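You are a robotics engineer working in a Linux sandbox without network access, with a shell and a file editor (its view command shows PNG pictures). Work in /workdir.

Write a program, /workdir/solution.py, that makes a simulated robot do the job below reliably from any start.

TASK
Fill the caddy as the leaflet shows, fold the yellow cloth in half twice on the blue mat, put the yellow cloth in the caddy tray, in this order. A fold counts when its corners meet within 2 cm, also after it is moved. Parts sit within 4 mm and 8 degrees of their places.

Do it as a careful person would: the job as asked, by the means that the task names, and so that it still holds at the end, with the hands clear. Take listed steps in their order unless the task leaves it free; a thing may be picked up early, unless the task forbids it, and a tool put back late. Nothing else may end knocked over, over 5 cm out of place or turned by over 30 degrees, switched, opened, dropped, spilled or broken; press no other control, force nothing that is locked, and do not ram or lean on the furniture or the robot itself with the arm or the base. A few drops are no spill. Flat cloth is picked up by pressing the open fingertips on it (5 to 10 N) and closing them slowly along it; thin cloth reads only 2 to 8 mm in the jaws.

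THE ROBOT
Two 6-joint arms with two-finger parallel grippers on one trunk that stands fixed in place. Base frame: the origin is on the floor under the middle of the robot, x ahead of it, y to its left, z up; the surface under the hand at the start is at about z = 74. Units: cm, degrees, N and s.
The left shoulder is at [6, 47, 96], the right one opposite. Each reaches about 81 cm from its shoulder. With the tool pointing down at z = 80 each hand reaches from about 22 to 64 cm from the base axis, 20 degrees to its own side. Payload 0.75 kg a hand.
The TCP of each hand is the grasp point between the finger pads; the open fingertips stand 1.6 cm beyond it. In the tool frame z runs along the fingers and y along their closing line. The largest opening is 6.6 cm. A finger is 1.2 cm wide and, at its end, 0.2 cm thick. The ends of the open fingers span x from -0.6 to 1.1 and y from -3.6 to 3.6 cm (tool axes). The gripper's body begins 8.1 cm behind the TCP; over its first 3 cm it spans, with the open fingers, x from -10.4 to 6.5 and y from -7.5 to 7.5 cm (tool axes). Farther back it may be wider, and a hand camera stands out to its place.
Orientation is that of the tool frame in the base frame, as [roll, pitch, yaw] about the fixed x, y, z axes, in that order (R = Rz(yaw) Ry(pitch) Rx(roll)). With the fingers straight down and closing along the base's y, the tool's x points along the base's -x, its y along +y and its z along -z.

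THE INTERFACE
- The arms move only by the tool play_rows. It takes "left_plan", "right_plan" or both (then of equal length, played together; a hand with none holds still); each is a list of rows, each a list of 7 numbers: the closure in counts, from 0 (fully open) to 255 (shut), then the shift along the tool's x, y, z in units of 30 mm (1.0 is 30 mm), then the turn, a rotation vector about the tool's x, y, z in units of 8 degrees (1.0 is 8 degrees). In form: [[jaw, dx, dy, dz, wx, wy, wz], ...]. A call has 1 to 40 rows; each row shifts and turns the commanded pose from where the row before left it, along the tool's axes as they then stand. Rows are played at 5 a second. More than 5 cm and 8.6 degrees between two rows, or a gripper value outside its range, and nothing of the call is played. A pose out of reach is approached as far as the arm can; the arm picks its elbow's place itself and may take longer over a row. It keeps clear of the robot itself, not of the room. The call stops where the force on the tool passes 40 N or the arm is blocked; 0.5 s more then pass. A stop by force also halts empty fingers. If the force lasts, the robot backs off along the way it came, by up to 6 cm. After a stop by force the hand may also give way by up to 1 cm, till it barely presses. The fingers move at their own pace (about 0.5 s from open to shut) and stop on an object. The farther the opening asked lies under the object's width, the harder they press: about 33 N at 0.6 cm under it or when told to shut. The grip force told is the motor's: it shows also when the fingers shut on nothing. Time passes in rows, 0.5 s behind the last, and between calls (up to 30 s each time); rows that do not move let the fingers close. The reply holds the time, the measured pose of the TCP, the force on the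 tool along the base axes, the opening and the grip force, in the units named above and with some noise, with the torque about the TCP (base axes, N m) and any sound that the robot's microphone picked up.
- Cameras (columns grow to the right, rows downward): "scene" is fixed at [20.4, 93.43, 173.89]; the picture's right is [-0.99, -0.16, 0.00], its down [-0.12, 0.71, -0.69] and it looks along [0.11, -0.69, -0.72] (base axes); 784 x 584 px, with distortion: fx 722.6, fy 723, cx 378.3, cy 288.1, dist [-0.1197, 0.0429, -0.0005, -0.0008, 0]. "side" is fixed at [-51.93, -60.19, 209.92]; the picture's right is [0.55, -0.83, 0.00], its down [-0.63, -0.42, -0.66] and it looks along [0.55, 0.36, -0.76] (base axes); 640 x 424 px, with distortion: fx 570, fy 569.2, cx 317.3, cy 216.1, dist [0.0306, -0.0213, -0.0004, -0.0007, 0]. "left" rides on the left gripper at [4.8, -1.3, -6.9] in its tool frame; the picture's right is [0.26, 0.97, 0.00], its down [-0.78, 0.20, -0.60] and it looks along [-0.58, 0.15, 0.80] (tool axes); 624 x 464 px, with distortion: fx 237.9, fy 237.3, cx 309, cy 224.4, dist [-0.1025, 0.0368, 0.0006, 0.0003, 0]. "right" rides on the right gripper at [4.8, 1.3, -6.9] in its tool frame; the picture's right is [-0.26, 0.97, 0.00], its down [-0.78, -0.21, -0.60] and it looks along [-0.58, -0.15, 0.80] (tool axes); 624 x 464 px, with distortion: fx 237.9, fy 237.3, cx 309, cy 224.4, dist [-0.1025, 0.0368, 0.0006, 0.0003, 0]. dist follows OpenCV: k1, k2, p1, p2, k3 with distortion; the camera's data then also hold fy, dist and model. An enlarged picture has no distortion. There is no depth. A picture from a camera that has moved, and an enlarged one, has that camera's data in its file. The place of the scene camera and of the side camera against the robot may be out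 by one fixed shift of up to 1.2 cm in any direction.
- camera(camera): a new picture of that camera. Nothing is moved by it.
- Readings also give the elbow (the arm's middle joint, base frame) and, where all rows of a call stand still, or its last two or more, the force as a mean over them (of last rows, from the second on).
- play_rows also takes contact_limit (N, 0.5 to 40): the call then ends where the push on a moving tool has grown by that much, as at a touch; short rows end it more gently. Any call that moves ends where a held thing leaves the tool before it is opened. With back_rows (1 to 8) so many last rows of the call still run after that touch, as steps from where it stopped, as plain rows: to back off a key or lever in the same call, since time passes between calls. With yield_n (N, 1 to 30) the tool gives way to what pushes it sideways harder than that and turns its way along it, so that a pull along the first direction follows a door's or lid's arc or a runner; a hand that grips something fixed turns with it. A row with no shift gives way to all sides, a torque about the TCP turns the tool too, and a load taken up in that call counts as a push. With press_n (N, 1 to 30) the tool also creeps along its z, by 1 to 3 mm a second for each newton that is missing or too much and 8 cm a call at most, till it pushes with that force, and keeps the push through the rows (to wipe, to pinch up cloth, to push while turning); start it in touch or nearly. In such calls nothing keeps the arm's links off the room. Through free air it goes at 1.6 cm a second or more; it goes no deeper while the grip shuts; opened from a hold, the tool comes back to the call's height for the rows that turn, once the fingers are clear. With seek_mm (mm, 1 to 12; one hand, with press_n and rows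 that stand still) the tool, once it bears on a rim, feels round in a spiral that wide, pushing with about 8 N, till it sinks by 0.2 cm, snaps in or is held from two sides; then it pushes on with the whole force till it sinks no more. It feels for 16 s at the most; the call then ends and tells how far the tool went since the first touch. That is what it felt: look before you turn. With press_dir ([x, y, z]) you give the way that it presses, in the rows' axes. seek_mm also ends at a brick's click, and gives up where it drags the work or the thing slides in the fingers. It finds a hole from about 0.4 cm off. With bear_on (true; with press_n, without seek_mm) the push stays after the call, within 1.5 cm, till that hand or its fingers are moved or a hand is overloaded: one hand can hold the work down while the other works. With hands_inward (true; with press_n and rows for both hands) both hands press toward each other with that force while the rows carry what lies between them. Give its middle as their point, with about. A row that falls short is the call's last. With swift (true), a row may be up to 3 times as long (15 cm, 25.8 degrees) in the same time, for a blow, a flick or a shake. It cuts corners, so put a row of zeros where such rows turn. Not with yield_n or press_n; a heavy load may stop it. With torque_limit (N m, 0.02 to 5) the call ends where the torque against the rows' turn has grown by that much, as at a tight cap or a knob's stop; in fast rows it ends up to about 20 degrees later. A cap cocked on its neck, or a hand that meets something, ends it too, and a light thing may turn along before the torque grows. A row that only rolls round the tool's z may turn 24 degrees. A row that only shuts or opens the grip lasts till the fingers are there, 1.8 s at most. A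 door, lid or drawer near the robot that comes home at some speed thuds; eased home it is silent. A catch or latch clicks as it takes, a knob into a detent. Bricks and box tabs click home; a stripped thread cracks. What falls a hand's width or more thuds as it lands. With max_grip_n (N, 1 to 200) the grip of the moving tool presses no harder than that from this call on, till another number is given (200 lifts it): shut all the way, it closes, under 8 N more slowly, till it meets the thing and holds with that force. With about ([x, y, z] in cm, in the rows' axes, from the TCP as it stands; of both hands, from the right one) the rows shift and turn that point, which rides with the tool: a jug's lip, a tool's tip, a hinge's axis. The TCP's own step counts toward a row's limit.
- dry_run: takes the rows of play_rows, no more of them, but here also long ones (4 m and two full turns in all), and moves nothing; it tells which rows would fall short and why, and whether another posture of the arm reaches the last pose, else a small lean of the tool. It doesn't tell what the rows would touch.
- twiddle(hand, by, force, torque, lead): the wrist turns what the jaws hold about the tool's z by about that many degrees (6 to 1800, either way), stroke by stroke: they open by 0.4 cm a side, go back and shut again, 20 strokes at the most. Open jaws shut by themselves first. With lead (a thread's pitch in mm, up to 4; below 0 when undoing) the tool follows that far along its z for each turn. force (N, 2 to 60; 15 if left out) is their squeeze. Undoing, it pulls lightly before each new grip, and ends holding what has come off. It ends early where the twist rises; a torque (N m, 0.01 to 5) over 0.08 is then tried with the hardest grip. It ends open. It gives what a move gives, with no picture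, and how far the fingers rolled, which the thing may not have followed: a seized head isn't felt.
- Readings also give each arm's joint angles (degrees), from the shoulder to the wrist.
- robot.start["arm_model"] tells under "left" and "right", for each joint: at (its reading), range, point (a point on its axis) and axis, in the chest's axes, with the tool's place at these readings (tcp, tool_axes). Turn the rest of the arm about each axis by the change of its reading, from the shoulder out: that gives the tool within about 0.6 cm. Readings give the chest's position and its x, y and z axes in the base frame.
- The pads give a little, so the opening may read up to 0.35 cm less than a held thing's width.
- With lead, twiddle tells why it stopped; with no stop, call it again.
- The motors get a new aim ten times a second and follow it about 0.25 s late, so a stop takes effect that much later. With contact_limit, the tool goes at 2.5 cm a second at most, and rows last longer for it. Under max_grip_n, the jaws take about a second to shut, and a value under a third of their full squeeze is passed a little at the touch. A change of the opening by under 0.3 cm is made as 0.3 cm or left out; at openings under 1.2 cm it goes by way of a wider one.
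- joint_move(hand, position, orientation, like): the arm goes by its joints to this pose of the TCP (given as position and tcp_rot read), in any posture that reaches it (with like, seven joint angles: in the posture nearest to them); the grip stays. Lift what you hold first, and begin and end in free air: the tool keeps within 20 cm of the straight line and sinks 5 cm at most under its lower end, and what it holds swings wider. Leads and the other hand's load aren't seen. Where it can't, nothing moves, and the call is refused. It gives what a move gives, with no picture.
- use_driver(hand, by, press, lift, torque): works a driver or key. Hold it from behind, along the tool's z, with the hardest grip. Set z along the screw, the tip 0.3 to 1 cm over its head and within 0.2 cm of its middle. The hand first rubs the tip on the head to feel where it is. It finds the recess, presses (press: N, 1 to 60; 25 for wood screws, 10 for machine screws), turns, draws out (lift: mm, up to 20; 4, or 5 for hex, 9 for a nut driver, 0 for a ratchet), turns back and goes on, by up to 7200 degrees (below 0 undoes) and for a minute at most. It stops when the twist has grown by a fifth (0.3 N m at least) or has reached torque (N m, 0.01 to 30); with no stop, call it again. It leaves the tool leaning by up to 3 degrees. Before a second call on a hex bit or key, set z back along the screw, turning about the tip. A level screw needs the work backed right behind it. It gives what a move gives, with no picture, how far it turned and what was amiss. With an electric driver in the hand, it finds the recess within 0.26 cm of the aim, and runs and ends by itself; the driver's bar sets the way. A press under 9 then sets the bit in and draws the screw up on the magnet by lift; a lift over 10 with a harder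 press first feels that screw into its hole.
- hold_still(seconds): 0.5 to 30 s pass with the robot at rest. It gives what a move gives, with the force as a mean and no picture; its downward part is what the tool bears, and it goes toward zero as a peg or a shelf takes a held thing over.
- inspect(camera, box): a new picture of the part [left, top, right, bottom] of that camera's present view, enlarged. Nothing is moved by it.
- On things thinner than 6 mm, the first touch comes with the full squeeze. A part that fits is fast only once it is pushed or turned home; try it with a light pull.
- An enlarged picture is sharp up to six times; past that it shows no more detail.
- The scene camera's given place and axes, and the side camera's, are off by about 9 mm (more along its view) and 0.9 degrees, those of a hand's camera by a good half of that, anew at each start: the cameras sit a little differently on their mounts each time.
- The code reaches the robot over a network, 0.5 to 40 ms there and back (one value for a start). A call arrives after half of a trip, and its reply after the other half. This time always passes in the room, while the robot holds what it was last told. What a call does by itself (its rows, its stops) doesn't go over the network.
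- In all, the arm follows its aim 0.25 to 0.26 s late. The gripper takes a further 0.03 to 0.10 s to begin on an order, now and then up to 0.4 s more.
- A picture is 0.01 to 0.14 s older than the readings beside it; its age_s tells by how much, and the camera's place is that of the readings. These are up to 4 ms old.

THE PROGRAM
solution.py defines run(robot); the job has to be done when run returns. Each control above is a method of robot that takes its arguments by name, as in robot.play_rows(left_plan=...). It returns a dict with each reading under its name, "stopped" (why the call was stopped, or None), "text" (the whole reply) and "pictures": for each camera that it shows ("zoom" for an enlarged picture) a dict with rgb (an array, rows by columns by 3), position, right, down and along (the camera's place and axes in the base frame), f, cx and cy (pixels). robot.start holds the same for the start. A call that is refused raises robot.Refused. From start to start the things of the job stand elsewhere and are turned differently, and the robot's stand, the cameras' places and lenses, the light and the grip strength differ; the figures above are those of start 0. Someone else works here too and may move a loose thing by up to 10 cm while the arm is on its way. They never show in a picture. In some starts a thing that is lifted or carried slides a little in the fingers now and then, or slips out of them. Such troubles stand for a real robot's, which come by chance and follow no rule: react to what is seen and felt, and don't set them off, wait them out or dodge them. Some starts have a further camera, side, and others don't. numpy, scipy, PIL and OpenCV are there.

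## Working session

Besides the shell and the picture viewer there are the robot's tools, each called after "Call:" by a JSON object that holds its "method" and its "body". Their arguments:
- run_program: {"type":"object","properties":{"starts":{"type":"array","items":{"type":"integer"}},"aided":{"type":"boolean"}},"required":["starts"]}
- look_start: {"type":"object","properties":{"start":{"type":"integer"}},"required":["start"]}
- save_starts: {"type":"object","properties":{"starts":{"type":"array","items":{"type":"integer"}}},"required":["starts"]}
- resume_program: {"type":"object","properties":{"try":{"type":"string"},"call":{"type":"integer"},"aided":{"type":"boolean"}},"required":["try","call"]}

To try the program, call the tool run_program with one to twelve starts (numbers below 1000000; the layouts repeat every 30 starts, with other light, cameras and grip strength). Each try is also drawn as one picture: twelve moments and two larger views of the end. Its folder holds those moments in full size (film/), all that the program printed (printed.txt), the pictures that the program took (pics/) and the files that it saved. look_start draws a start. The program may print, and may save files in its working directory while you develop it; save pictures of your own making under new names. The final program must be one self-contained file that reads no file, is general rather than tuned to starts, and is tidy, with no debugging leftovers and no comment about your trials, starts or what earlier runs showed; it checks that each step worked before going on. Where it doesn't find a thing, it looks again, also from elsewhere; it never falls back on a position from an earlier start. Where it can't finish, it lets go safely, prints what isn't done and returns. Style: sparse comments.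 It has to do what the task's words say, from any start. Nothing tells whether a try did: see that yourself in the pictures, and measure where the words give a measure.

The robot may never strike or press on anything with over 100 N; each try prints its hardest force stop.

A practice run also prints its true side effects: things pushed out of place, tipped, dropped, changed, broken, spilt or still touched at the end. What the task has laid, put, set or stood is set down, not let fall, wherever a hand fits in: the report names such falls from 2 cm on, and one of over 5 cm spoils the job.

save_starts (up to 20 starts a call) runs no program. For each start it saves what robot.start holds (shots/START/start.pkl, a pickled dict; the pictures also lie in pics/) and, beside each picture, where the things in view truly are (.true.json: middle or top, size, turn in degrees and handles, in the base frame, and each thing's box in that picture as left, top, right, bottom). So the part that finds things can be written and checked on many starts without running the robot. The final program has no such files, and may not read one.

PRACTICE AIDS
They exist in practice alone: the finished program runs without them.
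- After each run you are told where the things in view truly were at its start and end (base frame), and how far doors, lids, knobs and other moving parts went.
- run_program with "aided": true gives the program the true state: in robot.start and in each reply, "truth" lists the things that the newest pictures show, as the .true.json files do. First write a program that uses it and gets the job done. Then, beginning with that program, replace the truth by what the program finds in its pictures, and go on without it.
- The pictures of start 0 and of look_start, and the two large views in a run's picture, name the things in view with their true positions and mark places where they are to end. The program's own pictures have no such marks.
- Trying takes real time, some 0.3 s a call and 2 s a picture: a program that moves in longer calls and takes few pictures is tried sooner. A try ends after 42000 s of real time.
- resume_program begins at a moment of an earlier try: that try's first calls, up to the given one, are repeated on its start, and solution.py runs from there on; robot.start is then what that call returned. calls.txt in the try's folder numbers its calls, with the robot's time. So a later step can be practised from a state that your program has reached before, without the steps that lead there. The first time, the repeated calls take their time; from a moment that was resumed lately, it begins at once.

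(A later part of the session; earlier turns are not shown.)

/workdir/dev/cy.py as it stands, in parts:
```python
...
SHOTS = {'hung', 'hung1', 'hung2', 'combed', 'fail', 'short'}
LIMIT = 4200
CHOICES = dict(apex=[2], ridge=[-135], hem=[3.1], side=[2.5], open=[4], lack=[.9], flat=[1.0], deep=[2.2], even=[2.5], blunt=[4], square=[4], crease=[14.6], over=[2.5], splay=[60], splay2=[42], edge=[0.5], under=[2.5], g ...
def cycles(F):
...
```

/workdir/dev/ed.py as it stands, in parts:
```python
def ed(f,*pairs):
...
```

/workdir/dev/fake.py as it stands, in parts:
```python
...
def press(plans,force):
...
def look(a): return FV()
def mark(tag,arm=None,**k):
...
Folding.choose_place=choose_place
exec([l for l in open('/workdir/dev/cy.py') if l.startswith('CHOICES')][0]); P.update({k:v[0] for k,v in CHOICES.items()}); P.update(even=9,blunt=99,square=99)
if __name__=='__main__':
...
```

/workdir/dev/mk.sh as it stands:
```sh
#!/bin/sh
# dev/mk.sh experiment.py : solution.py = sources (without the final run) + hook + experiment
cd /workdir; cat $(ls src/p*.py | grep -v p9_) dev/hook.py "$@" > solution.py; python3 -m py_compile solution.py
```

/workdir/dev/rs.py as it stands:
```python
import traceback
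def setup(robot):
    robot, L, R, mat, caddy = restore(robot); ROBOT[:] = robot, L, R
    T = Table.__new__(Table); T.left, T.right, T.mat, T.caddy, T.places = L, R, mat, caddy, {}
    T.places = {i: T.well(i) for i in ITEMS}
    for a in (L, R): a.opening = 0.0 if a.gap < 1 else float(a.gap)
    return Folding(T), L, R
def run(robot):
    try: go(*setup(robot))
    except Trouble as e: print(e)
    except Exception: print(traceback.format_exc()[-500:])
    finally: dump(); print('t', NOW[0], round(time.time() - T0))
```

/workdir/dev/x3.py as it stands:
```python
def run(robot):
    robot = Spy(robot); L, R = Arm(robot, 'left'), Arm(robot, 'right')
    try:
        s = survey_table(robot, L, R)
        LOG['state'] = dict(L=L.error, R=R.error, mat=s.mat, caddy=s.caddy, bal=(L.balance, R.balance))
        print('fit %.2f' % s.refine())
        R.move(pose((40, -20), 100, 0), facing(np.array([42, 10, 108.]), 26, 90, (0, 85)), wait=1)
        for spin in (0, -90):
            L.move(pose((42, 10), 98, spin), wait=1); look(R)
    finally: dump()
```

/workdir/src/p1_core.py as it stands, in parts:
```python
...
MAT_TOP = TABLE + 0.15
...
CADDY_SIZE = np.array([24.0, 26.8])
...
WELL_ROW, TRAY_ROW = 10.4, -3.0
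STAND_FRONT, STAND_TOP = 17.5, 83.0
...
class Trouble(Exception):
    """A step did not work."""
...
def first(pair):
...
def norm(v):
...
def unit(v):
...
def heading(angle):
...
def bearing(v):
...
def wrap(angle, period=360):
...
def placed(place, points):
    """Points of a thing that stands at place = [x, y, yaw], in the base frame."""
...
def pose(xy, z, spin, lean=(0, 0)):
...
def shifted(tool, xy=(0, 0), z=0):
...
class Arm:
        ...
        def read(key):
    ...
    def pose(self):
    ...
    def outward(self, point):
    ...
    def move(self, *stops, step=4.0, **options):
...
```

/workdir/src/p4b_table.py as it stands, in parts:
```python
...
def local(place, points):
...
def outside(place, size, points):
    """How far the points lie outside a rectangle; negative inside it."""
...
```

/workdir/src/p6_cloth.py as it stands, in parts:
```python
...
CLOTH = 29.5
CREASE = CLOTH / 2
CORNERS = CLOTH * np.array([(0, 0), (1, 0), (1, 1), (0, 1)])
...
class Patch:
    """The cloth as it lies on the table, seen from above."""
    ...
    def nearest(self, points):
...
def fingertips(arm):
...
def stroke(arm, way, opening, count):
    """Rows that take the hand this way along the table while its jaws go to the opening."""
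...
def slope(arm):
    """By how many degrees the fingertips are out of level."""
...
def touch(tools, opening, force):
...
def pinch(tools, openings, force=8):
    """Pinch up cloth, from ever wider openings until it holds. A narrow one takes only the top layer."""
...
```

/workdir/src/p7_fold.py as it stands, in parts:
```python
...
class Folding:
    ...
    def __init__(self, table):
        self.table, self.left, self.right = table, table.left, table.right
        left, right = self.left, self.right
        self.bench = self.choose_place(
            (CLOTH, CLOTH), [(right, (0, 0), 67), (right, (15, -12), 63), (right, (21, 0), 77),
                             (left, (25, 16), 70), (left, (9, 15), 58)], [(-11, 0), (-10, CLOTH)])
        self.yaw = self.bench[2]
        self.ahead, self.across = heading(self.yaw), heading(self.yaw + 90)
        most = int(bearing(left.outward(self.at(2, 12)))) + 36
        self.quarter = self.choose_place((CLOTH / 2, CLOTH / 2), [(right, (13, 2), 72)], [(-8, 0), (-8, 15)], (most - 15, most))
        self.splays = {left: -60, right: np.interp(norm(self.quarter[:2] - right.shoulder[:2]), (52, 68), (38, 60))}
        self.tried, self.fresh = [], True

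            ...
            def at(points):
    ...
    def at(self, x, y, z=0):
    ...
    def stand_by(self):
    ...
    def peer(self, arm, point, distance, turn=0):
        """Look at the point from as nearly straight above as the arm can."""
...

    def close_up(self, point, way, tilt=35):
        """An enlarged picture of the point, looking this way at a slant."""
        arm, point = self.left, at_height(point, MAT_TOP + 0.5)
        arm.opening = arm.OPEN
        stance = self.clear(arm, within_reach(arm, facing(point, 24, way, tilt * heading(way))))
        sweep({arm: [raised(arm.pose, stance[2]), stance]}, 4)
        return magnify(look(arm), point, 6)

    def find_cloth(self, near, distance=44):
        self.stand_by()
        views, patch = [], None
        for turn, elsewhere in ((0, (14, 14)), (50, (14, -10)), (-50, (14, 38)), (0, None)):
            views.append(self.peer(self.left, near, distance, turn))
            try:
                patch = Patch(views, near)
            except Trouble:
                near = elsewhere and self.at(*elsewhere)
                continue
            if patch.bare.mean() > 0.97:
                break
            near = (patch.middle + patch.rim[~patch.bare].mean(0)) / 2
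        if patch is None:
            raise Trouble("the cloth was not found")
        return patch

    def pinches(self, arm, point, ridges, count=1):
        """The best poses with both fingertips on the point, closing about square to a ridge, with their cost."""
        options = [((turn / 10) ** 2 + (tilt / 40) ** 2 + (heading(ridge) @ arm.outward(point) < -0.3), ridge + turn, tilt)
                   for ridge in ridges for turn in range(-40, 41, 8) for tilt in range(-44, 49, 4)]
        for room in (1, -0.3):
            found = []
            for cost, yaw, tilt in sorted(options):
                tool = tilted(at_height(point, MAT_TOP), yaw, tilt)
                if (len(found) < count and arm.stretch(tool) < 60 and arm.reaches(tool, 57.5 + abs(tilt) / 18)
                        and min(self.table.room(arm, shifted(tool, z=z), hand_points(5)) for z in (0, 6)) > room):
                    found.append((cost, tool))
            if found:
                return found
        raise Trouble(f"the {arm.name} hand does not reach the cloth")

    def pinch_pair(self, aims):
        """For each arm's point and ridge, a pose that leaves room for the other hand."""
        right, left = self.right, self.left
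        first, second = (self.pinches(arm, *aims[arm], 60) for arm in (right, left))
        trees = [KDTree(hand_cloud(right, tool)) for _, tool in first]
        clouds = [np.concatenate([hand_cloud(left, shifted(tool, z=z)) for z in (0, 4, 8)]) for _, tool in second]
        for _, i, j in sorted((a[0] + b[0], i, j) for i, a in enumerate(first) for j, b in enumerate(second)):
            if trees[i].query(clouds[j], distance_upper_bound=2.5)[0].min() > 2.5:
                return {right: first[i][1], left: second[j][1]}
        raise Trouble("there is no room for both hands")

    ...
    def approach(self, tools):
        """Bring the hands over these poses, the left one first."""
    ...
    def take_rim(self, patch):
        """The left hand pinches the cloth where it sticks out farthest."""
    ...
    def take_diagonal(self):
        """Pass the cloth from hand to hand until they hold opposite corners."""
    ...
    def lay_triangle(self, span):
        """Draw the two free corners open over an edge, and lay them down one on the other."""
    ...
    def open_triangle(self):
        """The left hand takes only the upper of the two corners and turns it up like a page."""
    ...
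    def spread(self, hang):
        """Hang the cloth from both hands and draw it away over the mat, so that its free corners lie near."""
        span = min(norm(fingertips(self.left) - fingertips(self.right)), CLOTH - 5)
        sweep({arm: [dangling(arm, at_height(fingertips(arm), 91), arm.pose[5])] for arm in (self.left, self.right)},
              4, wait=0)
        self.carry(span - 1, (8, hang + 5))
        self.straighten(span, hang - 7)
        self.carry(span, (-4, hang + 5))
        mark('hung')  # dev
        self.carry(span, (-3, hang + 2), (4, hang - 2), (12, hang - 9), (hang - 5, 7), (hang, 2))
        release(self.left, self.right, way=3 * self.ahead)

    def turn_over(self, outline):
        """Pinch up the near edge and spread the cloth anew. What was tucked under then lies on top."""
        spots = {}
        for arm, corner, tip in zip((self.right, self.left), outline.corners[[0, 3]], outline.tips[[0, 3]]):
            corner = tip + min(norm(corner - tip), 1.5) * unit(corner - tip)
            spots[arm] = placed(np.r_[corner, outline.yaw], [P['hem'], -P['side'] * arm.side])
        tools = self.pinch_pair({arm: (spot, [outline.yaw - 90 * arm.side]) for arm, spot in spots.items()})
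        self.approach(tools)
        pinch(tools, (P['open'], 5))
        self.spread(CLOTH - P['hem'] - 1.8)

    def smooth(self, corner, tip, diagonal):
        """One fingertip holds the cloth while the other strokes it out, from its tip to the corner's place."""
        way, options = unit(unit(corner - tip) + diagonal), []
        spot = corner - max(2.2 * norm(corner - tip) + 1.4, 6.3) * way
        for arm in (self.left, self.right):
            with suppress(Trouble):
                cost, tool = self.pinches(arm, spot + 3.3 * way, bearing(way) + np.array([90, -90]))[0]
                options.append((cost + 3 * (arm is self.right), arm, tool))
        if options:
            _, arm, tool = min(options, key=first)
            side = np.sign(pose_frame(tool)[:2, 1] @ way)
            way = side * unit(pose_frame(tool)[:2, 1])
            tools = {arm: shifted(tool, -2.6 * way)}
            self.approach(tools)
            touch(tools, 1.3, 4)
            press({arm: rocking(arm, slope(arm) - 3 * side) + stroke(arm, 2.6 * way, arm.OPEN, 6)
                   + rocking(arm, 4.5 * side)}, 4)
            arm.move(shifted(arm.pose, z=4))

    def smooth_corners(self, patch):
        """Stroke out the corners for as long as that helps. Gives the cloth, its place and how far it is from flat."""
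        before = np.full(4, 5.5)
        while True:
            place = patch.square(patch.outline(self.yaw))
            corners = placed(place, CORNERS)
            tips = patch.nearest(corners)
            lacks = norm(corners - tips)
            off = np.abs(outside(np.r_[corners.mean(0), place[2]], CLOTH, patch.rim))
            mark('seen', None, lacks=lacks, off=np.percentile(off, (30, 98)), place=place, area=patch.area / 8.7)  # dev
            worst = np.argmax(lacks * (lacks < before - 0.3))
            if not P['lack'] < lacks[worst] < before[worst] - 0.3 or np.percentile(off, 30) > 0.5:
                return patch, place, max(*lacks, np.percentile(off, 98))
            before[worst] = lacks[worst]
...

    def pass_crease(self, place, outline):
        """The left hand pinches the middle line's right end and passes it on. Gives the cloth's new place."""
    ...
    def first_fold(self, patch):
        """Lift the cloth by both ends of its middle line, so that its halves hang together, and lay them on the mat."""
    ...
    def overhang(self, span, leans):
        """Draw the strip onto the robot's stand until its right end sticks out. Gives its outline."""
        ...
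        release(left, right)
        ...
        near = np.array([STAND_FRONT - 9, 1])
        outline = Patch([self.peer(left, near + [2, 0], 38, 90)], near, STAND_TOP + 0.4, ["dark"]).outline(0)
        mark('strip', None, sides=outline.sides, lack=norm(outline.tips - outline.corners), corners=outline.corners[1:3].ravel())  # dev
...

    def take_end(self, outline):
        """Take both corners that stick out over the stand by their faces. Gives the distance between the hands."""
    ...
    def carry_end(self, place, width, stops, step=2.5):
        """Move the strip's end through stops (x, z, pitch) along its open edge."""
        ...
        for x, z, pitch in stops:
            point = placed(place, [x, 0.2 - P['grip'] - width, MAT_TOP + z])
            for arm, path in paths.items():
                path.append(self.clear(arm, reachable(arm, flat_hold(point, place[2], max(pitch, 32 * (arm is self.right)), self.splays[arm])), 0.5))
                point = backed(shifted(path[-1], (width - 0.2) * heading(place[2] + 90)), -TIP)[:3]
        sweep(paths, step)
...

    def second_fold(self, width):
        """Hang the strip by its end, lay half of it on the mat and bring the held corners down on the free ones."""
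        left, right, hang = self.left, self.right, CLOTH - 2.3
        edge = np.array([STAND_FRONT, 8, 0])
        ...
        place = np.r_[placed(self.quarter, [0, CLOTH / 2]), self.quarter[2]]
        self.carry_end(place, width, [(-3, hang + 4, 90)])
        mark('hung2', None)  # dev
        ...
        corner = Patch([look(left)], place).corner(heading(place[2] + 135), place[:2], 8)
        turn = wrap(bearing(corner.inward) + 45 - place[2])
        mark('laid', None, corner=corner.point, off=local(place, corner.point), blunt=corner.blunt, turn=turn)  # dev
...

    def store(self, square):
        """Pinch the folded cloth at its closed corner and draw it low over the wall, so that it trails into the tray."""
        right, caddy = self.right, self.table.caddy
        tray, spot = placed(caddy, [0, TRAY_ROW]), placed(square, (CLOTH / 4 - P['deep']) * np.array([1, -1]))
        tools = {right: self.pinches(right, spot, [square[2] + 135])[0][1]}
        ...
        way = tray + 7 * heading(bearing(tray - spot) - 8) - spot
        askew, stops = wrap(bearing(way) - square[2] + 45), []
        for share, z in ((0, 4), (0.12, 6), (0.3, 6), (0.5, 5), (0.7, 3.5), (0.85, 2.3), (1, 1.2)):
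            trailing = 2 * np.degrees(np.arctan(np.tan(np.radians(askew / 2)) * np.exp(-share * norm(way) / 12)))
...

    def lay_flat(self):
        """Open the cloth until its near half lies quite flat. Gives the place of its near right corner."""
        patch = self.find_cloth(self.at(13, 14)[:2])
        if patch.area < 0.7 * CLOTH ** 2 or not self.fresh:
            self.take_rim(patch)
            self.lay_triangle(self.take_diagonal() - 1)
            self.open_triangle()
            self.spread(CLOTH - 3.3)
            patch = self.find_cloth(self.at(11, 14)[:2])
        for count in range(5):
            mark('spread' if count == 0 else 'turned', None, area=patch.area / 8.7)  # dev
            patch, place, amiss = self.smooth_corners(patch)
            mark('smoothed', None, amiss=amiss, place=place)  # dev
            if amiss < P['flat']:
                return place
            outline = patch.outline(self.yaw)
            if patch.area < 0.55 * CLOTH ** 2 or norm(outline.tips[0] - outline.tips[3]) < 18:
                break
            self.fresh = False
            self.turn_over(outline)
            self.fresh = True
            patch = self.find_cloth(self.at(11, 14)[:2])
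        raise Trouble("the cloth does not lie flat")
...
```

View /workdir/view/a.png

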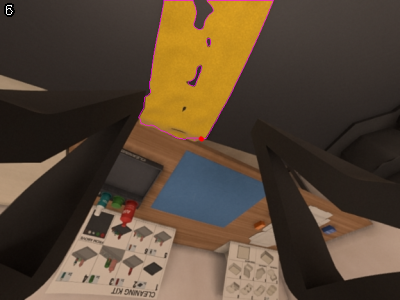

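```bash
cd /workdir && cat > /tmp/e.py <<'E'
exec(open('/workdir/dev/ed.py').read())
ed('src/p7_fold.py', 'self.peer(left, near + [2, 0], 38, 90)','self.peer(left, near - [0, 3], 50)',
('        self.carry_end(place, width, [(-3, hang + 4', '        turn = wrap(bearing(corner.inward)'), '''        back = -min(6, place[0] - STAND_FRONT - 5)
        self.carry_end(place, width, [(back, hang + 3, 90)], 4)
        mark('hung2', None)  # dev
        self.carry_end(place, width, [(back + 1, hang, 90), (back + 5, hang - P['excess'], 95), (6, hang - P['excess'] - 0.5, 100),
                                      (11, hang - 8, 105), (14, 15, 100), (12, 13.5, 75), (9.5, 11.5, 58)], 2)
        corner = Patch([look(right)], place).corner(heading(place[2] + 135), place[:2], 8)
''', "self.left, self.right, CLOTH - 2.3", "self.left, self.right, CLOTH - 1.9", "(width - 0.2) * heading", "(width + 0.3) * heading", "[x, 0.2 - P['grip'] - width", "[x, -P['aside'] - width",
('        tray, spot = placed(caddy', '        self.approach(tools)\n        pinch(tools, (6, 6.6))'), '''        tray, inset = placed(caddy, [0, TRAY_ROW]), (CLOTH / 4 - P['deep']) * np.array([1, -1])
        if norm(placed(square, inset) - right.shoulder[:2]) > 70:
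            square = self.slide(square, (68 - norm(placed(square, inset) - right.shoulder[:2])) * right.outward(square))
        spot = placed(square, inset)
        tools = {right: self.pinches(right, spot, [square[2] + 135])[0][1]}
''',
('        self.stand_by()\n        near = placed(target, [7, -7])', '    def store'), '''        self.stand_by()
        return self.find_square(np.r_[placed(target, [7, -7]), target[2]])

    def find_square(self, near):
        outline = Patch([self.peer(self.left, near, 26)], near, MAT_TOP + 0.5).outline(near[2])
        mark('square', None, sides=outline.sides, lack=norm(outline.tips - outline.corners), yaw=outline.yaw)  # dev
        if np.abs(outline.sides - CLOTH / 2).max() > P['square']:
            raise Trouble("the second fold is not even")
        return np.r_[outline.corners.mean(0), outline.yaw]

    def slide(self, square, way):
        """The left hand's open fingertips push the folded cloth over the mat."""
        left = self.left
        tools = {left: self.pinches(left, square[:2], [bearing(left.outward(square))])[0][1]}
        self.approach(tools)
        touch(tools, left.OPEN, 3)
        press({left: stroke(left, way, left.OPEN, 8)}, 3)
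        left.move(shifted(left.pose, z=5))
        return self.find_square(square + [*way, 0])

''',
('    def smooth_corners', '    def pass_crease'), '''    def smooth_corners(self):
        """Stroke out the near corners for as long as that helps. Gives the cloth and how far each half is from flat."""
        before, near = np.array([5.5, 0, 0, 5.5]), self.at(11, 14)[:2]
        while True:
            patch = self.find_cloth(near)
            place = patch.square(patch.outline(self.yaw))
            corners = placed(place, CORNERS)
            tips = patch.nearest(corners)
            lacks = norm(corners - tips)
            off = np.abs(outside(np.r_[corners.mean(0), place[2]], CLOTH, patch.rim))
            front = np.append(off[local(place, patch.rim)[:, 0] < CREASE + 3], 0)
            mark('seen', None, lacks=lacks, off=[*np.percentile(front, (50, 98)), np.percentile(off, 98)], place=place, area=patch.area / 8.7)  # dev
            worst = np.argmax(lacks * (lacks < before - 0.3))
            if not P['lack'] < lacks[worst] < before[worst] - 0.3 or np.median(front) > 0.5:
                return patch, max(*lacks[[0, 3]], np.percentile(front, 98)), max(*lacks, np.percentile(off, 98))
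            before[worst], near = lacks[worst], placed(place, [12, 14])
            self.smooth(corners[worst], tips[worst], unit(corners[worst] - corners.mean(0)))

''',
('    def lay_flat', None), '''    def lay_flat(self):
        """Open the cloth and turn it over until each of its halves has lain flat on the near side."""
        self.take_rim(self.find_cloth(self.at(13, 14)[:2]))
        self.lay_triangle(self.take_diagonal() - 1)
        self.open_triangle()
        self.spread(CLOTH - 3.3)
        before = np.inf
        for count in range(6):
            patch, near, whole = self.smooth_corners()
            mark('smoothed', None, near=near, whole=whole, area=patch.area / 8.7)  # dev
            if min(max(near, before), whole) < P['flat'] + 0.1 * count:
                return patch
            outline, before = patch.outline(self.yaw), near
            if patch.area < 0.55 * CLOTH ** 2 or norm(outline.tips[0] - outline.tips[3]) < 18:
                break
            self.turn_over(outline)
        raise Trouble("the cloth does not lie flat")

    def fold_and_store(self):
        strip = self.overhang(*self.first_fold(self.lay_flat()))
        self.store(self.second_fold(self.take_end(strip)))
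''', "self.tried, self.fresh = [], True", "self.tried = []",
('    def close_up', '    def find_cloth'), '',
"        for room in (1, -0.3):\n", "        for room in (1, -0.3) if abs(outside(self.table.caddy, CADDY_SIZE, point)) > 2.2 else ():\n",
"fingertips(self.right)), CLOTH - 5)", "fingertips(self.right)) - 1, CLOTH - 5.5)",
"first, second = (self", "rights, lefts = (self", "for _, tool in first]", "for _, tool in rights]", "for _, tool in second]", "for _, tool in lefts]", "enumerate(first) for j, b in enumerate(second)", "enumerate(rights) for j, b in enumerate(lefts)", "{right: first[i][1], left: second[j][1]}", "{right: rights[i][1], left: lefts[j][1]}",
"[(right, (13, 2), 72)], [(-8, 0), (-8, 15)]", "[(right, (13, 2), 72)], [(-10.5, 0)]")
ed('dev/cy.py','short=[2.5]','short=[3.1], excess=[1.2], aside=[2.7]')
E
python3 /tmp/e.py; python3 dev/fake.py 25 4 8 29 14 28 20 10 | sed 's/\(hung\|passed\|hung1\|lay1\):Rhigh-[01].5 //g; s/under:.room-0.. //g'
cat > /tmp/x.py <<'E'
SHOTS |= {'strip','down'}
def go(F, L, R):
    P.update({k:v[0] for k,v in CHOICES.items()})
    F.turn_over(F.find_cloth(F.at(12,14)[:2]).outline(F.yaw))
    F.store(F.second_fold(F.take_end(F.overhang(*F.first_fold(F.smooth_corners()[0])))))
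E
dev/mk.sh dev/st55.py dev/rs.py dev/cy.py /tmp/x.py
```

```text
25 31,8,-9/-2 31,10,-21/-1 
4 27,17,-3/3 28,17,-2/1 over:Ldev-1.0 !square the right hand does not reach the cloth
8 28,16,-3/3 28,19,-12/1 over:Rshort-0.5 !square the right hand does not reach the cloth
29 29,6,3/6 27,12,-27/-2 hung:Rhigh-4.5 
14 29,4,3/3 26,11,-29/-3 hung:Rhigh-2.5 
28 37,12,-12/1 38,11,-11/1 !square the right hand does not reach the cloth
20 30,-9,3/-2 30,-7,-26/-2 
10 29,14,-3/1 28,15,-5/1 !square the right hand does not reach the cloth
```

Call:
{"method": "resume_program", "body": {"try": "068_start55", "call": 326, "aided": true}}

```text
start 55: the program ran to its end; ended at 718 s after 113 calls; force stops 0; side effects: none; picture: runs/107_start55/film.png
truly, at the start (base frame, cm): air duster middle [30.6, -3.7, 79.9], turned -101.0 degrees; putty pot middle [28.4, -20.5, 76.8], turned 137.0 degrees; screen spray middle [32.1, -10.4, 79.3], turned 51.0 degrees; swab tube middle [29.6, 2.0, 78.0], turned 95.0 degrees; keyboard brush middle [26.2, -9.1, 77.8], turned -59.0 degrees; yellow cloth middle [55.0, 25.1, 76.1], its own corners [[43.8, 27.1, 75.4], [48.0, 23.1, 74.3], [58.9, 15.5, 74.3], [61.8, 37.7, 74.4]], 30% lying open; blue mat top [50.3, 23.5, 74.2], turned -98.0 degrees; caddy tray top [47.4, -11.4, 74.4], turned -98.0 degrees; caddy middle [50.3, -11.8, 75.5], turned -98.0 degrees
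truly, at the end (base frame, cm): air duster middle [61.0, -6.7, 80.3], turned -157.0 degrees; putty pot middle [60.1, -11.9, 77.2], turned 99.0 degrees; screen spray middle [59.3, -16.6, 79.7], turned 106.0 degrees; swab tube middle [58.4, -20.9, 78.4], turned 101.0 degrees; keyboard brush middle [57.7, -24.6, 78.2], turned -49.0 degrees; yellow cloth middle [45.1, -13.1, 74.9], its own corners [[43.2, -3.5, 74.5], [41.3, -6.0, 76.1], [40.5, -4.1, 74.5], [42.4, -3.6, 74.6]], 26% lying open; blue mat top [50.3, 23.5, 74.2], turned -98.0 degrees; caddy tray top [46.3, -12.6, 74.4], turned -101.0 degrees; caddy middle [49.3, -13.2, 75.5], turned -101.0 degrees; fan carton middle [49.6, 57.4, 75.2], turned -91.0 degrees; white spares box right front ear middle [46.2, 66.7, 74.1], turned to -0.0 degrees (shut 90.0, open 0.0)
truly, parts that move: white spares box right front ear turns from 90 (shut) to 0 (open) degrees: -0 at the start, -0 to -0 on the way, -0 at the end; white spares box right side turns from 90 (shut) to 0 (open) degrees: 0 at the start, 0 to 0 on the way, 0 at the end; white spares box right back ear turns from 90 (shut) to 0 (open) degrees: 0 at the start, 0 to 0 on the way, 0 at the end; white spares box right lid wing turns from 90 (shut) to 0 (open) degrees: 0 at the start, 0 to 0 on the way, 0 at the end
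t 718.4 535
```

```bash
cd /workdir && T=seen,hung1,lay1,strip,shut,hung2,laid,down,square,stored,short; python3 dev/ms.py 107 $T | sed 's/ L \[.*//'; grep TEXT runs/107_start55/log.txt | cut -c1-200;  python3 dev/tg.py 107 seen,hung1,strip,square,stored 5
```

```text
55.0 seen v8 lacks=[1.2,4.1,4.7,0.2] off=[0.2,0.7,4.7] place=[32.9,7.9,-8.5] area=83.6 c [[36.8,37.5,75.0],[33.9,8.5,75.8],[54.4,5.0,74.4],[58.1,34.1,74.5]]
55.0 seen v11 lacks=[1.1,4.5,4.7,0.2] off=[0.2,0.7,4.9] place=[33.2,7.6,-7.8] area=82.9 c [[36.7,37.2,75.0],[34.0,8.2,75.6],[54.4,4.9,74.4],[58.1,34.1,74.5]]
55.0 hung1 v14 span=23.3 leans=[42.5,9.0] c [[48.3,37.0,76.5],[45.1,8.4,74.9],[49.0,7.5,74.3],[50.1,36.6,76.8]]
55.0 lay1 v14 c [[38.4,38.1,75.0],[33.8,9.3,75.7],[33.3,8.8,74.3],[39.5,37.9,74.3]]
55.0 strip v16 sides=[28.6,15.7,28.2,13.2] lack=[1.0,1.9,0.4,0.6] corners=[19.5,-8.8,18.9,6.8] c [[-9.4,7.0,83.4],[18.0,5.9,80.6],[19.7,6.7,81.4],[-9.0,7.0,83.9]]
55.0 shut v19 gap=[2.6,2.6] c [[-9.4,7.0,83.4],[18.3,4.4,85.0],[19.8,6.0,86.2],[-9.0,7.0,83.9]]
55.0 hung2 v21 c [[32.5,25.7,77.4],[29.1,23.7,105.4],[29.7,25.6,106.8],[29.9,26.8,77.4]]
55.0 laid v22 corner=[34.0,22.0] off=[-1.2,-2.2] blunt=0.6 turn=3.9 c [[35.0,22.2,74.3],[43.7,18.9,85.1],[44.1,20.8,86.6],[34.1,22.0,75.1]]
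55.0 down v25 c [[34.8,21.9,74.3],[35.8,18.9,76.0],[35.3,20.8,77.3],[34.0,21.7,74.6]]
55.0 square v26 sides=[14.8,15.1,14.2,14.4] lack=[0.3,0.1,0.2,0.4] yaw=-10.1 c [[34.1,21.2,74.3],[33.1,18.8,76.0],[33.0,20.9,74.4],[33.3,21.0,74.3]]
55.0 stored v29 over=-0.4 area=218.0 blunt=1.8 c [[43.2,-3.5,74.5],[41.3,-6.0,76.1],[40.5,-4.1,74.5],[42.4,-3.6,74.6]]
6
```

View /workdir/view/a.png

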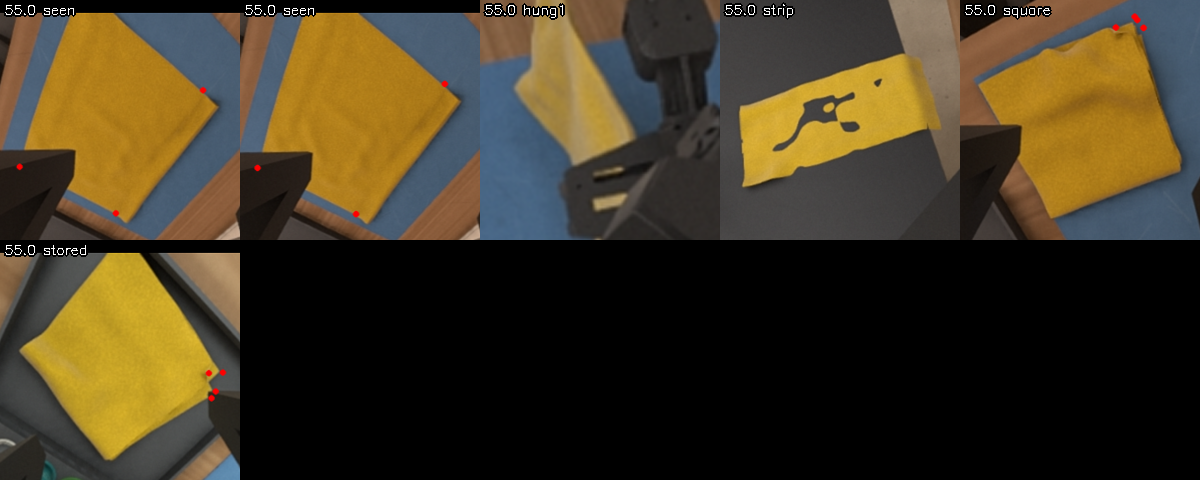

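```bash
cd /workdir; grep -n "MARK \(seen\|square\|strip\|lay1\)" runs/107_start55/log.txt | cut -c1-40; python3 - <<'E'
exec(open('/workdir/dev/ed.py').read())
ed('src/p7_fold.py',"spot = corner - max(2.2 * norm(corner - tip) + 1.4, 6.3) * way","spot = corner - max(2.2 * norm(corner - tip) + 1.4, P['iron']) * way")
ed('dev/cy.py','short=[3.1]','short=[3.1], iron=[7.4]')
E
cat > /tmp/x2.py <<'E'
def go(F, L, R):
    P.update({k:v[0] for k,v in CHOICES.items()})
    near=F.at(11,14)[:2]
    for k,iron in (0,7.4),(3,7.4),(0,8.2),(0,0):
        patch = F.find_cloth(near); place = patch.square(patch.outline(F.yaw)); corners = placed(place, CORNERS); tips = patch.nearest(corners)
        mark('seen',None,lacks=norm(corners-tips),corner=corners[k]); P['iron']=iron
        if iron: F.smooth(corners[k], tips[k], unit(corners[k] - corners.mean(0)))
pr=press
def press(plans,force):
    pr(plans,force); mark('p',next(iter(plans)),slope=slope(next(iter(plans))))
E
dev/mk.sh dev/st55.py dev/rs.py dev/cy.py /tmp/x2.py
```

```text
5:[33 556 101] MARK seen 6.56 2.53 {'lac
6:[45 576 129] MARK seen 6.59 2.53 {'lac
11:[60 609 215] MARK lay1 0.22 0.19 {}
12:[70 636 302] MARK strip 6.56 2.50 {'s
21:[96 684 431] MARK square 6.59 1.54 {'
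```

Call:
{"method": "resume_program", "body": {"try": "107_start55", "call": 359, "aided": true}}

```text
start 55: the program ran to its end; ended at 626 s after 48 calls; force stops 0; side effects: none; picture: runs/108_start55/film.png
truly, at the start (base frame, cm): air duster middle [30.6, -3.7, 79.9], turned -101.0 degrees; putty pot middle [28.4, -20.5, 76.8], turned 137.0 degrees; screen spray middle [32.1, -10.4, 79.3], turned 51.0 degrees; swab tube middle [29.6, 2.0, 78.0], turned 95.0 degrees; keyboard brush middle [26.2, -9.1, 77.8], turned -59.0 degrees; yellow cloth middle [55.0, 25.1, 76.1], its own corners [[43.8, 27.1, 75.4], [48.0, 23.1, 74.3], [58.9, 15.5, 74.3], [61.8, 37.7, 74.4]], 30% lying open; blue mat top [50.3, 23.5, 74.2], turned -98.0 degrees; caddy tray top [47.4, -11.4, 74.4], turned -98.0 degrees; caddy middle [50.3, -11.8, 75.5], turned -98.0 degrees
truly, at the end (base frame, cm): air duster middle [61.0, -6.7, 80.3], turned -157.0 degrees; putty pot middle [60.1, -11.9, 77.2], turned 99.0 degrees; screen spray middle [59.3, -16.6, 79.7], turned 106.0 degrees; swab tube middle [58.4, -20.9, 78.4], turned 101.0 degrees; keyboard brush middle [57.7, -24.6, 78.2], turned -49.0 degrees; yellow cloth middle [48.8, 20.8, 74.4], its own corners [[37.0, 37.4, 74.7], [33.9, 8.3, 75.3], [54.5, 4.8, 74.4], [58.2, 34.1, 74.5]], 85% lying open; blue mat top [50.3, 23.5, 74.2], turned -98.0 degrees; caddy tray top [46.3, -12.6, 74.4], turned -101.0 degrees; caddy middle [49.3, -13.2, 75.5], turned -101.0 degrees; fan carton middle [49.6, 57.4, 75.2], turned -91.0 degrees; paste carton middle [61.5, 56.2, 75.1], turned -14.0 degrees
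truly, parts that move: white spares box right front ear turns from 90 (shut) to 0 (open) degrees: -0 at the start, -0 to -0 on the way, -0 at the end; white spares box right side turns from 90 (shut) to 0 (open) degrees: 0 at the start, 0 to 0 on the way, 0 at the end; white spares box right back ear turns from 90 (shut) to 0 (open) degrees: 0 at the start, 0 to 0 on the way, 0 at the end; white spares box right lid wing turns from 90 (shut) to 0 (open) degrees: 0 at the start, 0 to 0 on the way, 0 at the end
t 625.6 184
```

```bash
cd /workdir && python3 dev/ms.py 108 seen,p | sed 's/\],\[5[0-9.,]*\],\[5[0-9.,]*\]\]/]/; s/ R \[.*//';  python3 dev/tg.py 108 p 6 full
```

```text
55.0 seen v2 lacks=[1.1,4.3,4.7,0.2] corner=[32.9,7.9] c [[36.8,37.5,75.0],[33.9,8.5,75.8] L [49.4,30.8,109.0]
55.0 p v3 slope=0.2 c [[36.7,37.4,74.9],[33.8,8.4,75.9] L [39.0,10.7,74.4]
55.0 p v4 slope=1.0 c [[36.8,37.4,75.0],[33.9,8.0,74.2] L [37.1,10.0,74.4]
55.0 seen v7 lacks=[1.2,4.5,4.7,0.2] corner=[37.2,36.9] c [[36.8,37.4,75.0],[33.9,8.3,75.3] L [49.4,30.6,108.9]
55.0 p v8 slope=-0.4 c [[37.0,37.3,75.4],[33.9,8.3,75.3] L [42.0,32.0,74.4]
55.0 p v9 slope=-1.0 c [[37.2,37.4,74.2],[33.9,8.3,75.3] L [40.3,33.8,74.4]
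55.0 seen v12 lacks=[1.1,4.3,4.9,0.1] corner=[33.0,7.9] c [[37.0,37.5,74.7],[33.9,8.3,75.3] L [49.4,30.3,109.1]
55.0 p v13 slope=0.1 c [[37.0,37.4,74.7],[33.9,8.2,75.4] L [39.4,11.8,74.4]
55.0 p v14 slope=1.2 c [[37.0,37.4,74.7],[34.1,8.4,74.2] L [37.5,10.8,74.4]
55.0 seen v17 lacks=[1.1,4.4,4.9,0.1] corner=[33.1,7.8] c [[37.0,37.4,74.7],[33.9,8.3,75.3] L [49.3,31.3,108.9]
6
```

View /workdir/view/a.png

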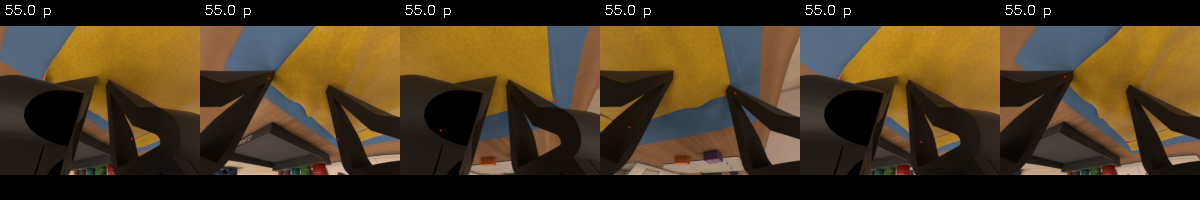

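```bash
cd /workdir; cat > /tmp/x2.py <<'E'
SHOTS |= {'s','pressed','pinched'}
sw=sweep
def go(F, L, R):
    global sweep
    P.update({k:v[0] for k,v in CHOICES.items()})
    def sweep(stops,step=3.0,wait=1):
        if len(stops.get(R,[]))==7:
            for i in (0,2),(2,4),(4,7): sw({R:stops[R][i[0]:i[1]]},step); mark('s',spin=R.pose[5])
        else: sw(stops,step,wait)
    F.store(F.find_square(np.array([40,13,-10.])))
E
dev/mk.sh dev/st55.py dev/rs.py dev/cy.py /tmp/x2.py
```

```text
(no output)
```

Call:
{"method": "resume_program", "body": {"try": "107_start55", "call": 422, "aided": true}}

```text
start 55: the program ran to its end; ended at 721 s after 26 calls; force stops 0; side effects: none; picture: runs/109_start55/film.png
truly, at the start (base frame, cm): air duster middle [30.6, -3.7, 79.9], turned -101.0 degrees; putty pot middle [28.4, -20.5, 76.8], turned 137.0 degrees; screen spray middle [32.1, -10.4, 79.3], turned 51.0 degrees; swab tube middle [29.6, 2.0, 78.0], turned 95.0 degrees; keyboard brush middle [26.2, -9.1, 77.8], turned -59.0 degrees; yellow cloth middle [55.0, 25.1, 76.1], its own corners [[43.8, 27.1, 75.4], [48.0, 23.1, 74.3], [58.9, 15.5, 74.3], [61.8, 37.7, 74.4]], 30% lying open; blue mat top [50.3, 23.5, 74.2], turned -98.0 degrees; caddy tray top [47.4, -11.4, 74.4], turned -98.0 degrees; caddy middle [50.3, -11.8, 75.5], turned -98.0 degrees
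truly, at the end (base frame, cm): air duster middle [61.0, -6.7, 80.3], turned -157.0 degrees; putty pot middle [60.1, -11.9, 77.2], turned 99.0 degrees; screen spray middle [59.3, -16.6, 79.7], turned 106.0 degrees; swab tube middle [58.4, -20.9, 78.4], turned 101.0 degrees; keyboard brush middle [57.7, -24.6, 78.2], turned -49.0 degrees; yellow cloth middle [45.2, -12.8, 74.9], its own corners [[43.0, -3.2, 74.5], [40.9, -6.1, 76.1], [40.1, -4.1, 74.5], [42.2, -3.3, 74.7]], 26% lying open; blue mat top [50.3, 23.5, 74.2], turned -98.0 degrees; caddy tray top [46.3, -12.6, 74.4], turned -101.0 degrees; caddy middle [49.3, -13.2, 75.5], turned -101.0 degrees; fan carton middle [49.6, 57.4, 75.2], turned -91.0 degrees; white spares box right front ear middle [46.2, 66.7, 74.1], turned to -0.0 degrees (shut 90.0, open 0.0)
truly, parts that move: white spares box right side turns from 90 (shut) to 0 (open) degrees: 0 at the start, 0 to 0 on the way, 0 at the end; white spares box right front ear turns from 90 (shut) to 0 (open) degrees: -0 at the start, -0 to -0 on the way, -0 at the end; white spares box right back ear turns from 90 (shut) to 0 (open) degrees: 0 at the start, 0 to 0 on the way, 0 at the end; white spares box right lid wing turns from 90 (shut) to 0 (open) degrees: 0 at the start, 0 to 0 on the way, 0 at the end
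t 721.0 378
```

```bash
cd /workdir && T=square,pressed,pinched,s,stored; python3 dev/ms.py 109 $T | sed 's/ L \[[^R]*/ /';  python3 dev/tg.py 109 ${T#square,} 3
```

```text
55.0 square v0 sides=[14.8,15.0,14.2,14.6] lack=[0.2,0.1,0.1,0.4] yaw=-10.4 c [[34.1,21.2,74.3],[33.1,18.8,76.0],[33.0,20.9,74.4],[33.3,21.0,74.3]] R [32.2,-28.0,95.6]
55.0 pressed v2 aim=[[42.9,6.3]] c [[34.1,21.2,74.3],[33.1,18.8,76.0],[33.0,20.9,74.4],[33.3,21.0,74.3]] R [43.0,6.3,74.8]
55.0 pinched v4 opening=6 gap=[5.4] c [[34.4,20.2,74.3],[33.1,17.4,76.0],[32.6,19.2,74.3],[33.6,20.1,74.3]] R [42.6,5.9,74.9]
55.0 s v5 spin=86.5 c [[38.8,17.3,74.3],[36.7,14.6,75.7],[36.2,16.3,74.3],[38.0,17.2,74.3]] R [43.5,3.1,80.1]
55.0 s v6 spin=74.9 c [[41.4,8.8,74.3],[38.8,6.6,75.8],[38.4,8.2,74.3],[40.6,8.9,74.3]] R [44.5,-6.7,79.0]
55.0 s v7 spin=69.0 c [[43.0,-3.2,74.5],[40.9,-6.1,76.1],[40.1,-4.2,74.5],[42.2,-3.4,74.6]] R [46.8,-19.8,75.7]
55.0 stored v8 over=-0.6 area=218.7 blunt=1.6 c [[43.0,-3.2,74.5],[40.9,-6.1,76.1],[40.1,-4.1,74.5],[42.2,-3.3,74.7]] R [45.2,-14.0,91.8]
6
```

View /workdir/view/a.png

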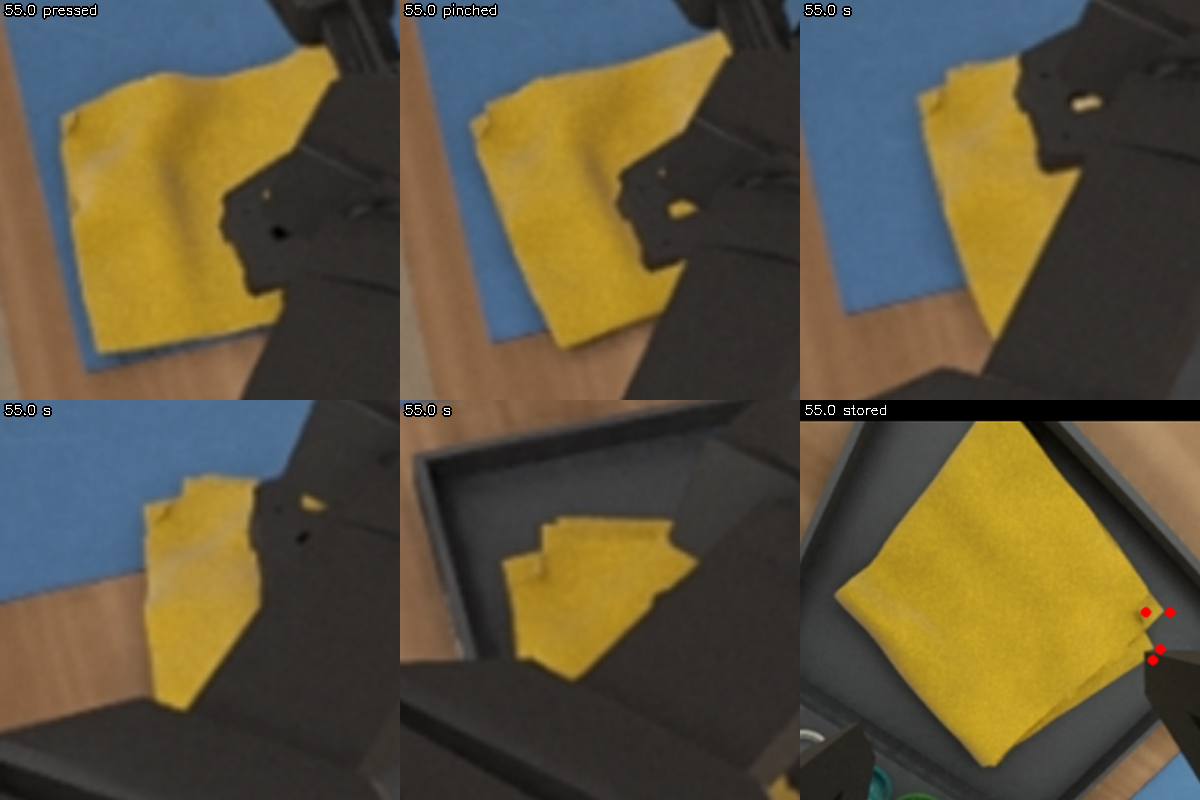

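```bash
cd /workdir; python3 - <<'E'
exec(open('/workdir/dev/ed.py').read())
ed('src/p7_fold.py',"(CLOTH / 4 - P['deep']) * np.array([1, -1])","np.array([CLOTH / 4 - P['deep'], P['along']])","[square[2] + 135])","[square[2] + 180 + P['lead']])","- square[2] + 45)","- square[2] - P['lead'])",
"pinch(tools, (6, 6.6))","pinch(tools, (P['wide'], 6.6))","((0, 4), (0.12, 6), (0.3, 6), (0.5, 5), (0.7, 3.5), (0.85, 2.3), (1, 1.2))","((0, P['lift'] - 1), (0.12, P['lift']), (0.3, P['lift']), (0.5, P['lift'] - 1), (0.7, 2.8), (0.85, 2.1), (1, 1.2))")
ed('dev/cy.py','short=[3.1]','short=[3.1], along=[-5.2], lead=[-45], wide=[6], lift=[4.2]')
E
cp /tmp/x2.py /tmp/x3.py; sed -i "s/^    def sweep/    P.update(deep=1.3,along=0,lead=0,wide=4.5,lift=5)\n    def sweep/" /tmp/x3.py; dev/mk.sh dev/st55.py dev/rs.py dev/cy.py /tmp/x2.py
```

```text
(no output)
```

Call:
{"method": "resume_program", "body": {"try": "107_start55", "call": 422, "aided": true}}

```text
start 55: the program ran to its end; ended at 716 s after 26 calls; force stops 0; side effects: none; picture: runs/110_start55/film.png
truly, at the start (base frame, cm): air duster middle [30.6, -3.7, 79.9], turned -101.0 degrees; putty pot middle [28.4, -20.5, 76.8], turned 137.0 degrees; screen spray middle [32.1, -10.4, 79.3], turned 51.0 degrees; swab tube middle [29.6, 2.0, 78.0], turned 95.0 degrees; keyboard brush middle [26.2, -9.1, 77.8], turned -59.0 degrees; yellow cloth middle [55.0, 25.1, 76.1], its own corners [[43.8, 27.1, 75.4], [48.0, 23.1, 74.3], [58.9, 15.5, 74.3], [61.8, 37.7, 74.4]], 30% lying open; blue mat top [50.3, 23.5, 74.2], turned -98.0 degrees; caddy tray top [47.4, -11.4, 74.4], turned -98.0 degrees; caddy middle [50.3, -11.8, 75.5], turned -98.0 degrees
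truly, at the end (base frame, cm): air duster middle [61.0, -6.7, 80.3], turned -157.0 degrees; putty pot middle [60.1, -11.9, 77.2], turned 99.0 degrees; screen spray middle [59.3, -16.6, 79.7], turned 106.0 degrees; swab tube middle [58.4, -20.9, 78.4], turned 101.0 degrees; keyboard brush middle [57.7, -24.6, 78.2], turned -49.0 degrees; yellow cloth middle [45.9, -12.8, 75.1], its own corners [[45.7, -2.7, 74.5], [42.3, -5.8, 76.0], [41.9, -3.8, 74.6], [44.3, -3.5, 74.7]], 26% lying open; blue mat top [50.3, 23.5, 74.2], turned -98.0 degrees; caddy tray top [46.3, -12.6, 74.4], turned -101.0 degrees; caddy middle [49.3, -13.2, 75.5], turned -101.0 degrees; fan carton middle [49.6, 57.4, 75.2], turned -91.0 degrees; white spares box right front ear middle [46.2, 66.7, 74.1], turned to -0.0 degrees (shut 90.0, open 0.0)
truly, parts that move: white spares box right front ear turns from 90 (shut) to 0 (open) degrees: -0 at the start, -0 to -0 on the way, -0 at the end
t 715.9 78
```

```bash
cd /workdir && dev/mk.sh dev/st55.py dev/rs.py dev/cy.py /tmp/x3.py
```

```text
(no output)
```

Call:
{"method": "resume_program", "body": {"try": "107_start55", "call": 422, "aided": true}}

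```text
start 55: the program ran to its end; ended at 726 s after 24 calls; force stops 0; side effects: none; picture: runs/111_start55/film.png
truly, at the start (base frame, cm): air duster middle [30.6, -3.7, 79.9], turned -101.0 degrees; putty pot middle [28.4, -20.5, 76.8], turned 137.0 degrees; screen spray middle [32.1, -10.4, 79.3], turned 51.0 degrees; swab tube middle [29.6, 2.0, 78.0], turned 95.0 degrees; keyboard brush middle [26.2, -9.1, 77.8], turned -59.0 degrees; yellow cloth middle [55.0, 25.1, 76.1], its own corners [[43.8, 27.1, 75.4], [48.0, 23.1, 74.3], [58.9, 15.5, 74.3], [61.8, 37.7, 74.4]], 30% lying open; blue mat top [50.3, 23.5, 74.2], turned -98.0 degrees; caddy tray top [47.4, -11.4, 74.4], turned -98.0 degrees; caddy middle [50.3, -11.8, 75.5], turned -98.0 degrees
truly, at the end (base frame, cm): air duster middle [61.0, -6.7, 80.3], turned -157.0 degrees; putty pot middle [60.1, -11.9, 77.2], turned 99.0 degrees; screen spray middle [59.3, -16.6, 79.7], turned 106.0 degrees; swab tube middle [58.4, -20.9, 78.4], turned 101.0 degrees; keyboard brush middle [57.7, -24.6, 78.2], turned -49.0 degrees; yellow cloth middle [44.8, -13.1, 75.1], its own corners [[51.5, -5.7, 74.5], [47.5, -7.3, 76.1], [49.3, -3.9, 74.6], [51.0, -5.1, 74.7]], 27% lying open; blue mat top [50.3, 23.5, 74.2], turned -98.0 degrees; caddy tray top [46.3, -12.6, 74.4], turned -101.0 degrees; caddy middle [49.3, -13.2, 75.5], turned -101.0 degrees; fan carton middle [49.6, 57.4, 75.2], turned -91.0 degrees; white spares box right front ear middle [46.2, 66.7, 74.1], turned to -0.0 degrees (shut 90.0, open 0.0); leaflet middle [87.1, -4.9, 87.3], turned -100.0 degrees
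truly, parts that move: white spares box right front ear turns from 90 (shut) to 0 (open) degrees: -0 at the start, -0 to -0 on the way, -0 at the end
the cloth does not lie folded in the tray
t 725.6 109
```

```bash
cd /workdir && ls runs | tail -3; T=pinched,s,stored; python3 dev/ms.py 11 $T | sed 's/ L \[[^R]*/ /'
```

```text
109_start55
110_start55
111_start55
55.0 pinched v4 opening=6 gap=[3.8] c [[34.4,19.8,74.3],[33.4,17.4,76.0],[32.9,19.2,74.4],[33.6,19.6,74.3]] R [42.7,6.1,75.2]
55.0 s v5 spin=86.7 c [[37.3,17.4,74.3],[35.5,15.0,75.8],[35.0,16.8,74.3],[36.5,17.4,74.3]] R [43.6,3.2,78.3]
55.0 s v6 spin=75.3 c [[42.6,9.6,74.3],[39.8,7.1,76.2],[39.1,8.4,74.3],[41.4,9.1,74.4]] R [44.5,-6.8,77.3]
55.0 s v7 spin=68.9 c [[45.7,-2.7,74.5],[42.4,-5.8,76.0],[41.8,-4.0,74.5],[44.2,-3.5,74.7]] R [46.8,-19.9,75.5]
55.0 stored v8 over=-0.3 area=215.7 blunt=1.7 c [[45.7,-2.7,74.5],[42.3,-5.8,76.0],[41.9,-3.8,74.6],[44.3,-3.5,74.7]] R [45.3,-14.1,91.7]
55.0 pinched v4 opening=4.5 gap=[2.6] c [[35.8,21.1,74.3],[34.8,19.2,76.2],[33.9,21.0,74.4],[35.0,21.1,74.3]] R [44.7,11.1,74.8]
55.0 s v5 spin=192.9 c [[39.3,19.2,74.3],[38.2,17.2,76.1],[37.4,19.5,74.3],[38.6,19.4,74.3]] R [45.1,7.5,78.9]
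55.0 s v6 spin=156.6 c [[46.1,10.1,74.3],[43.0,7.3,75.9],[43.9,11.1,74.3],[45.6,10.6,74.4]] R [45.1,-4.3,78.1]
55.0 s v7 spin=139.2 c [[51.5,-5.7,74.5],[47.5,-7.5,76.1],[49.4,-3.9,74.5],[51.1,-5.2,74.7]] R [46.0,-19.4,76.0]
55.0 stored v8 over=1.5 area=224.5 blunt=1.8 c [[51.5,-5.7,74.5],[47.5,-7.3,76.1],[49.3,-3.9,74.6],[51.0,-5.1,74.7]] R [45.2,-14.0,91.9]
```

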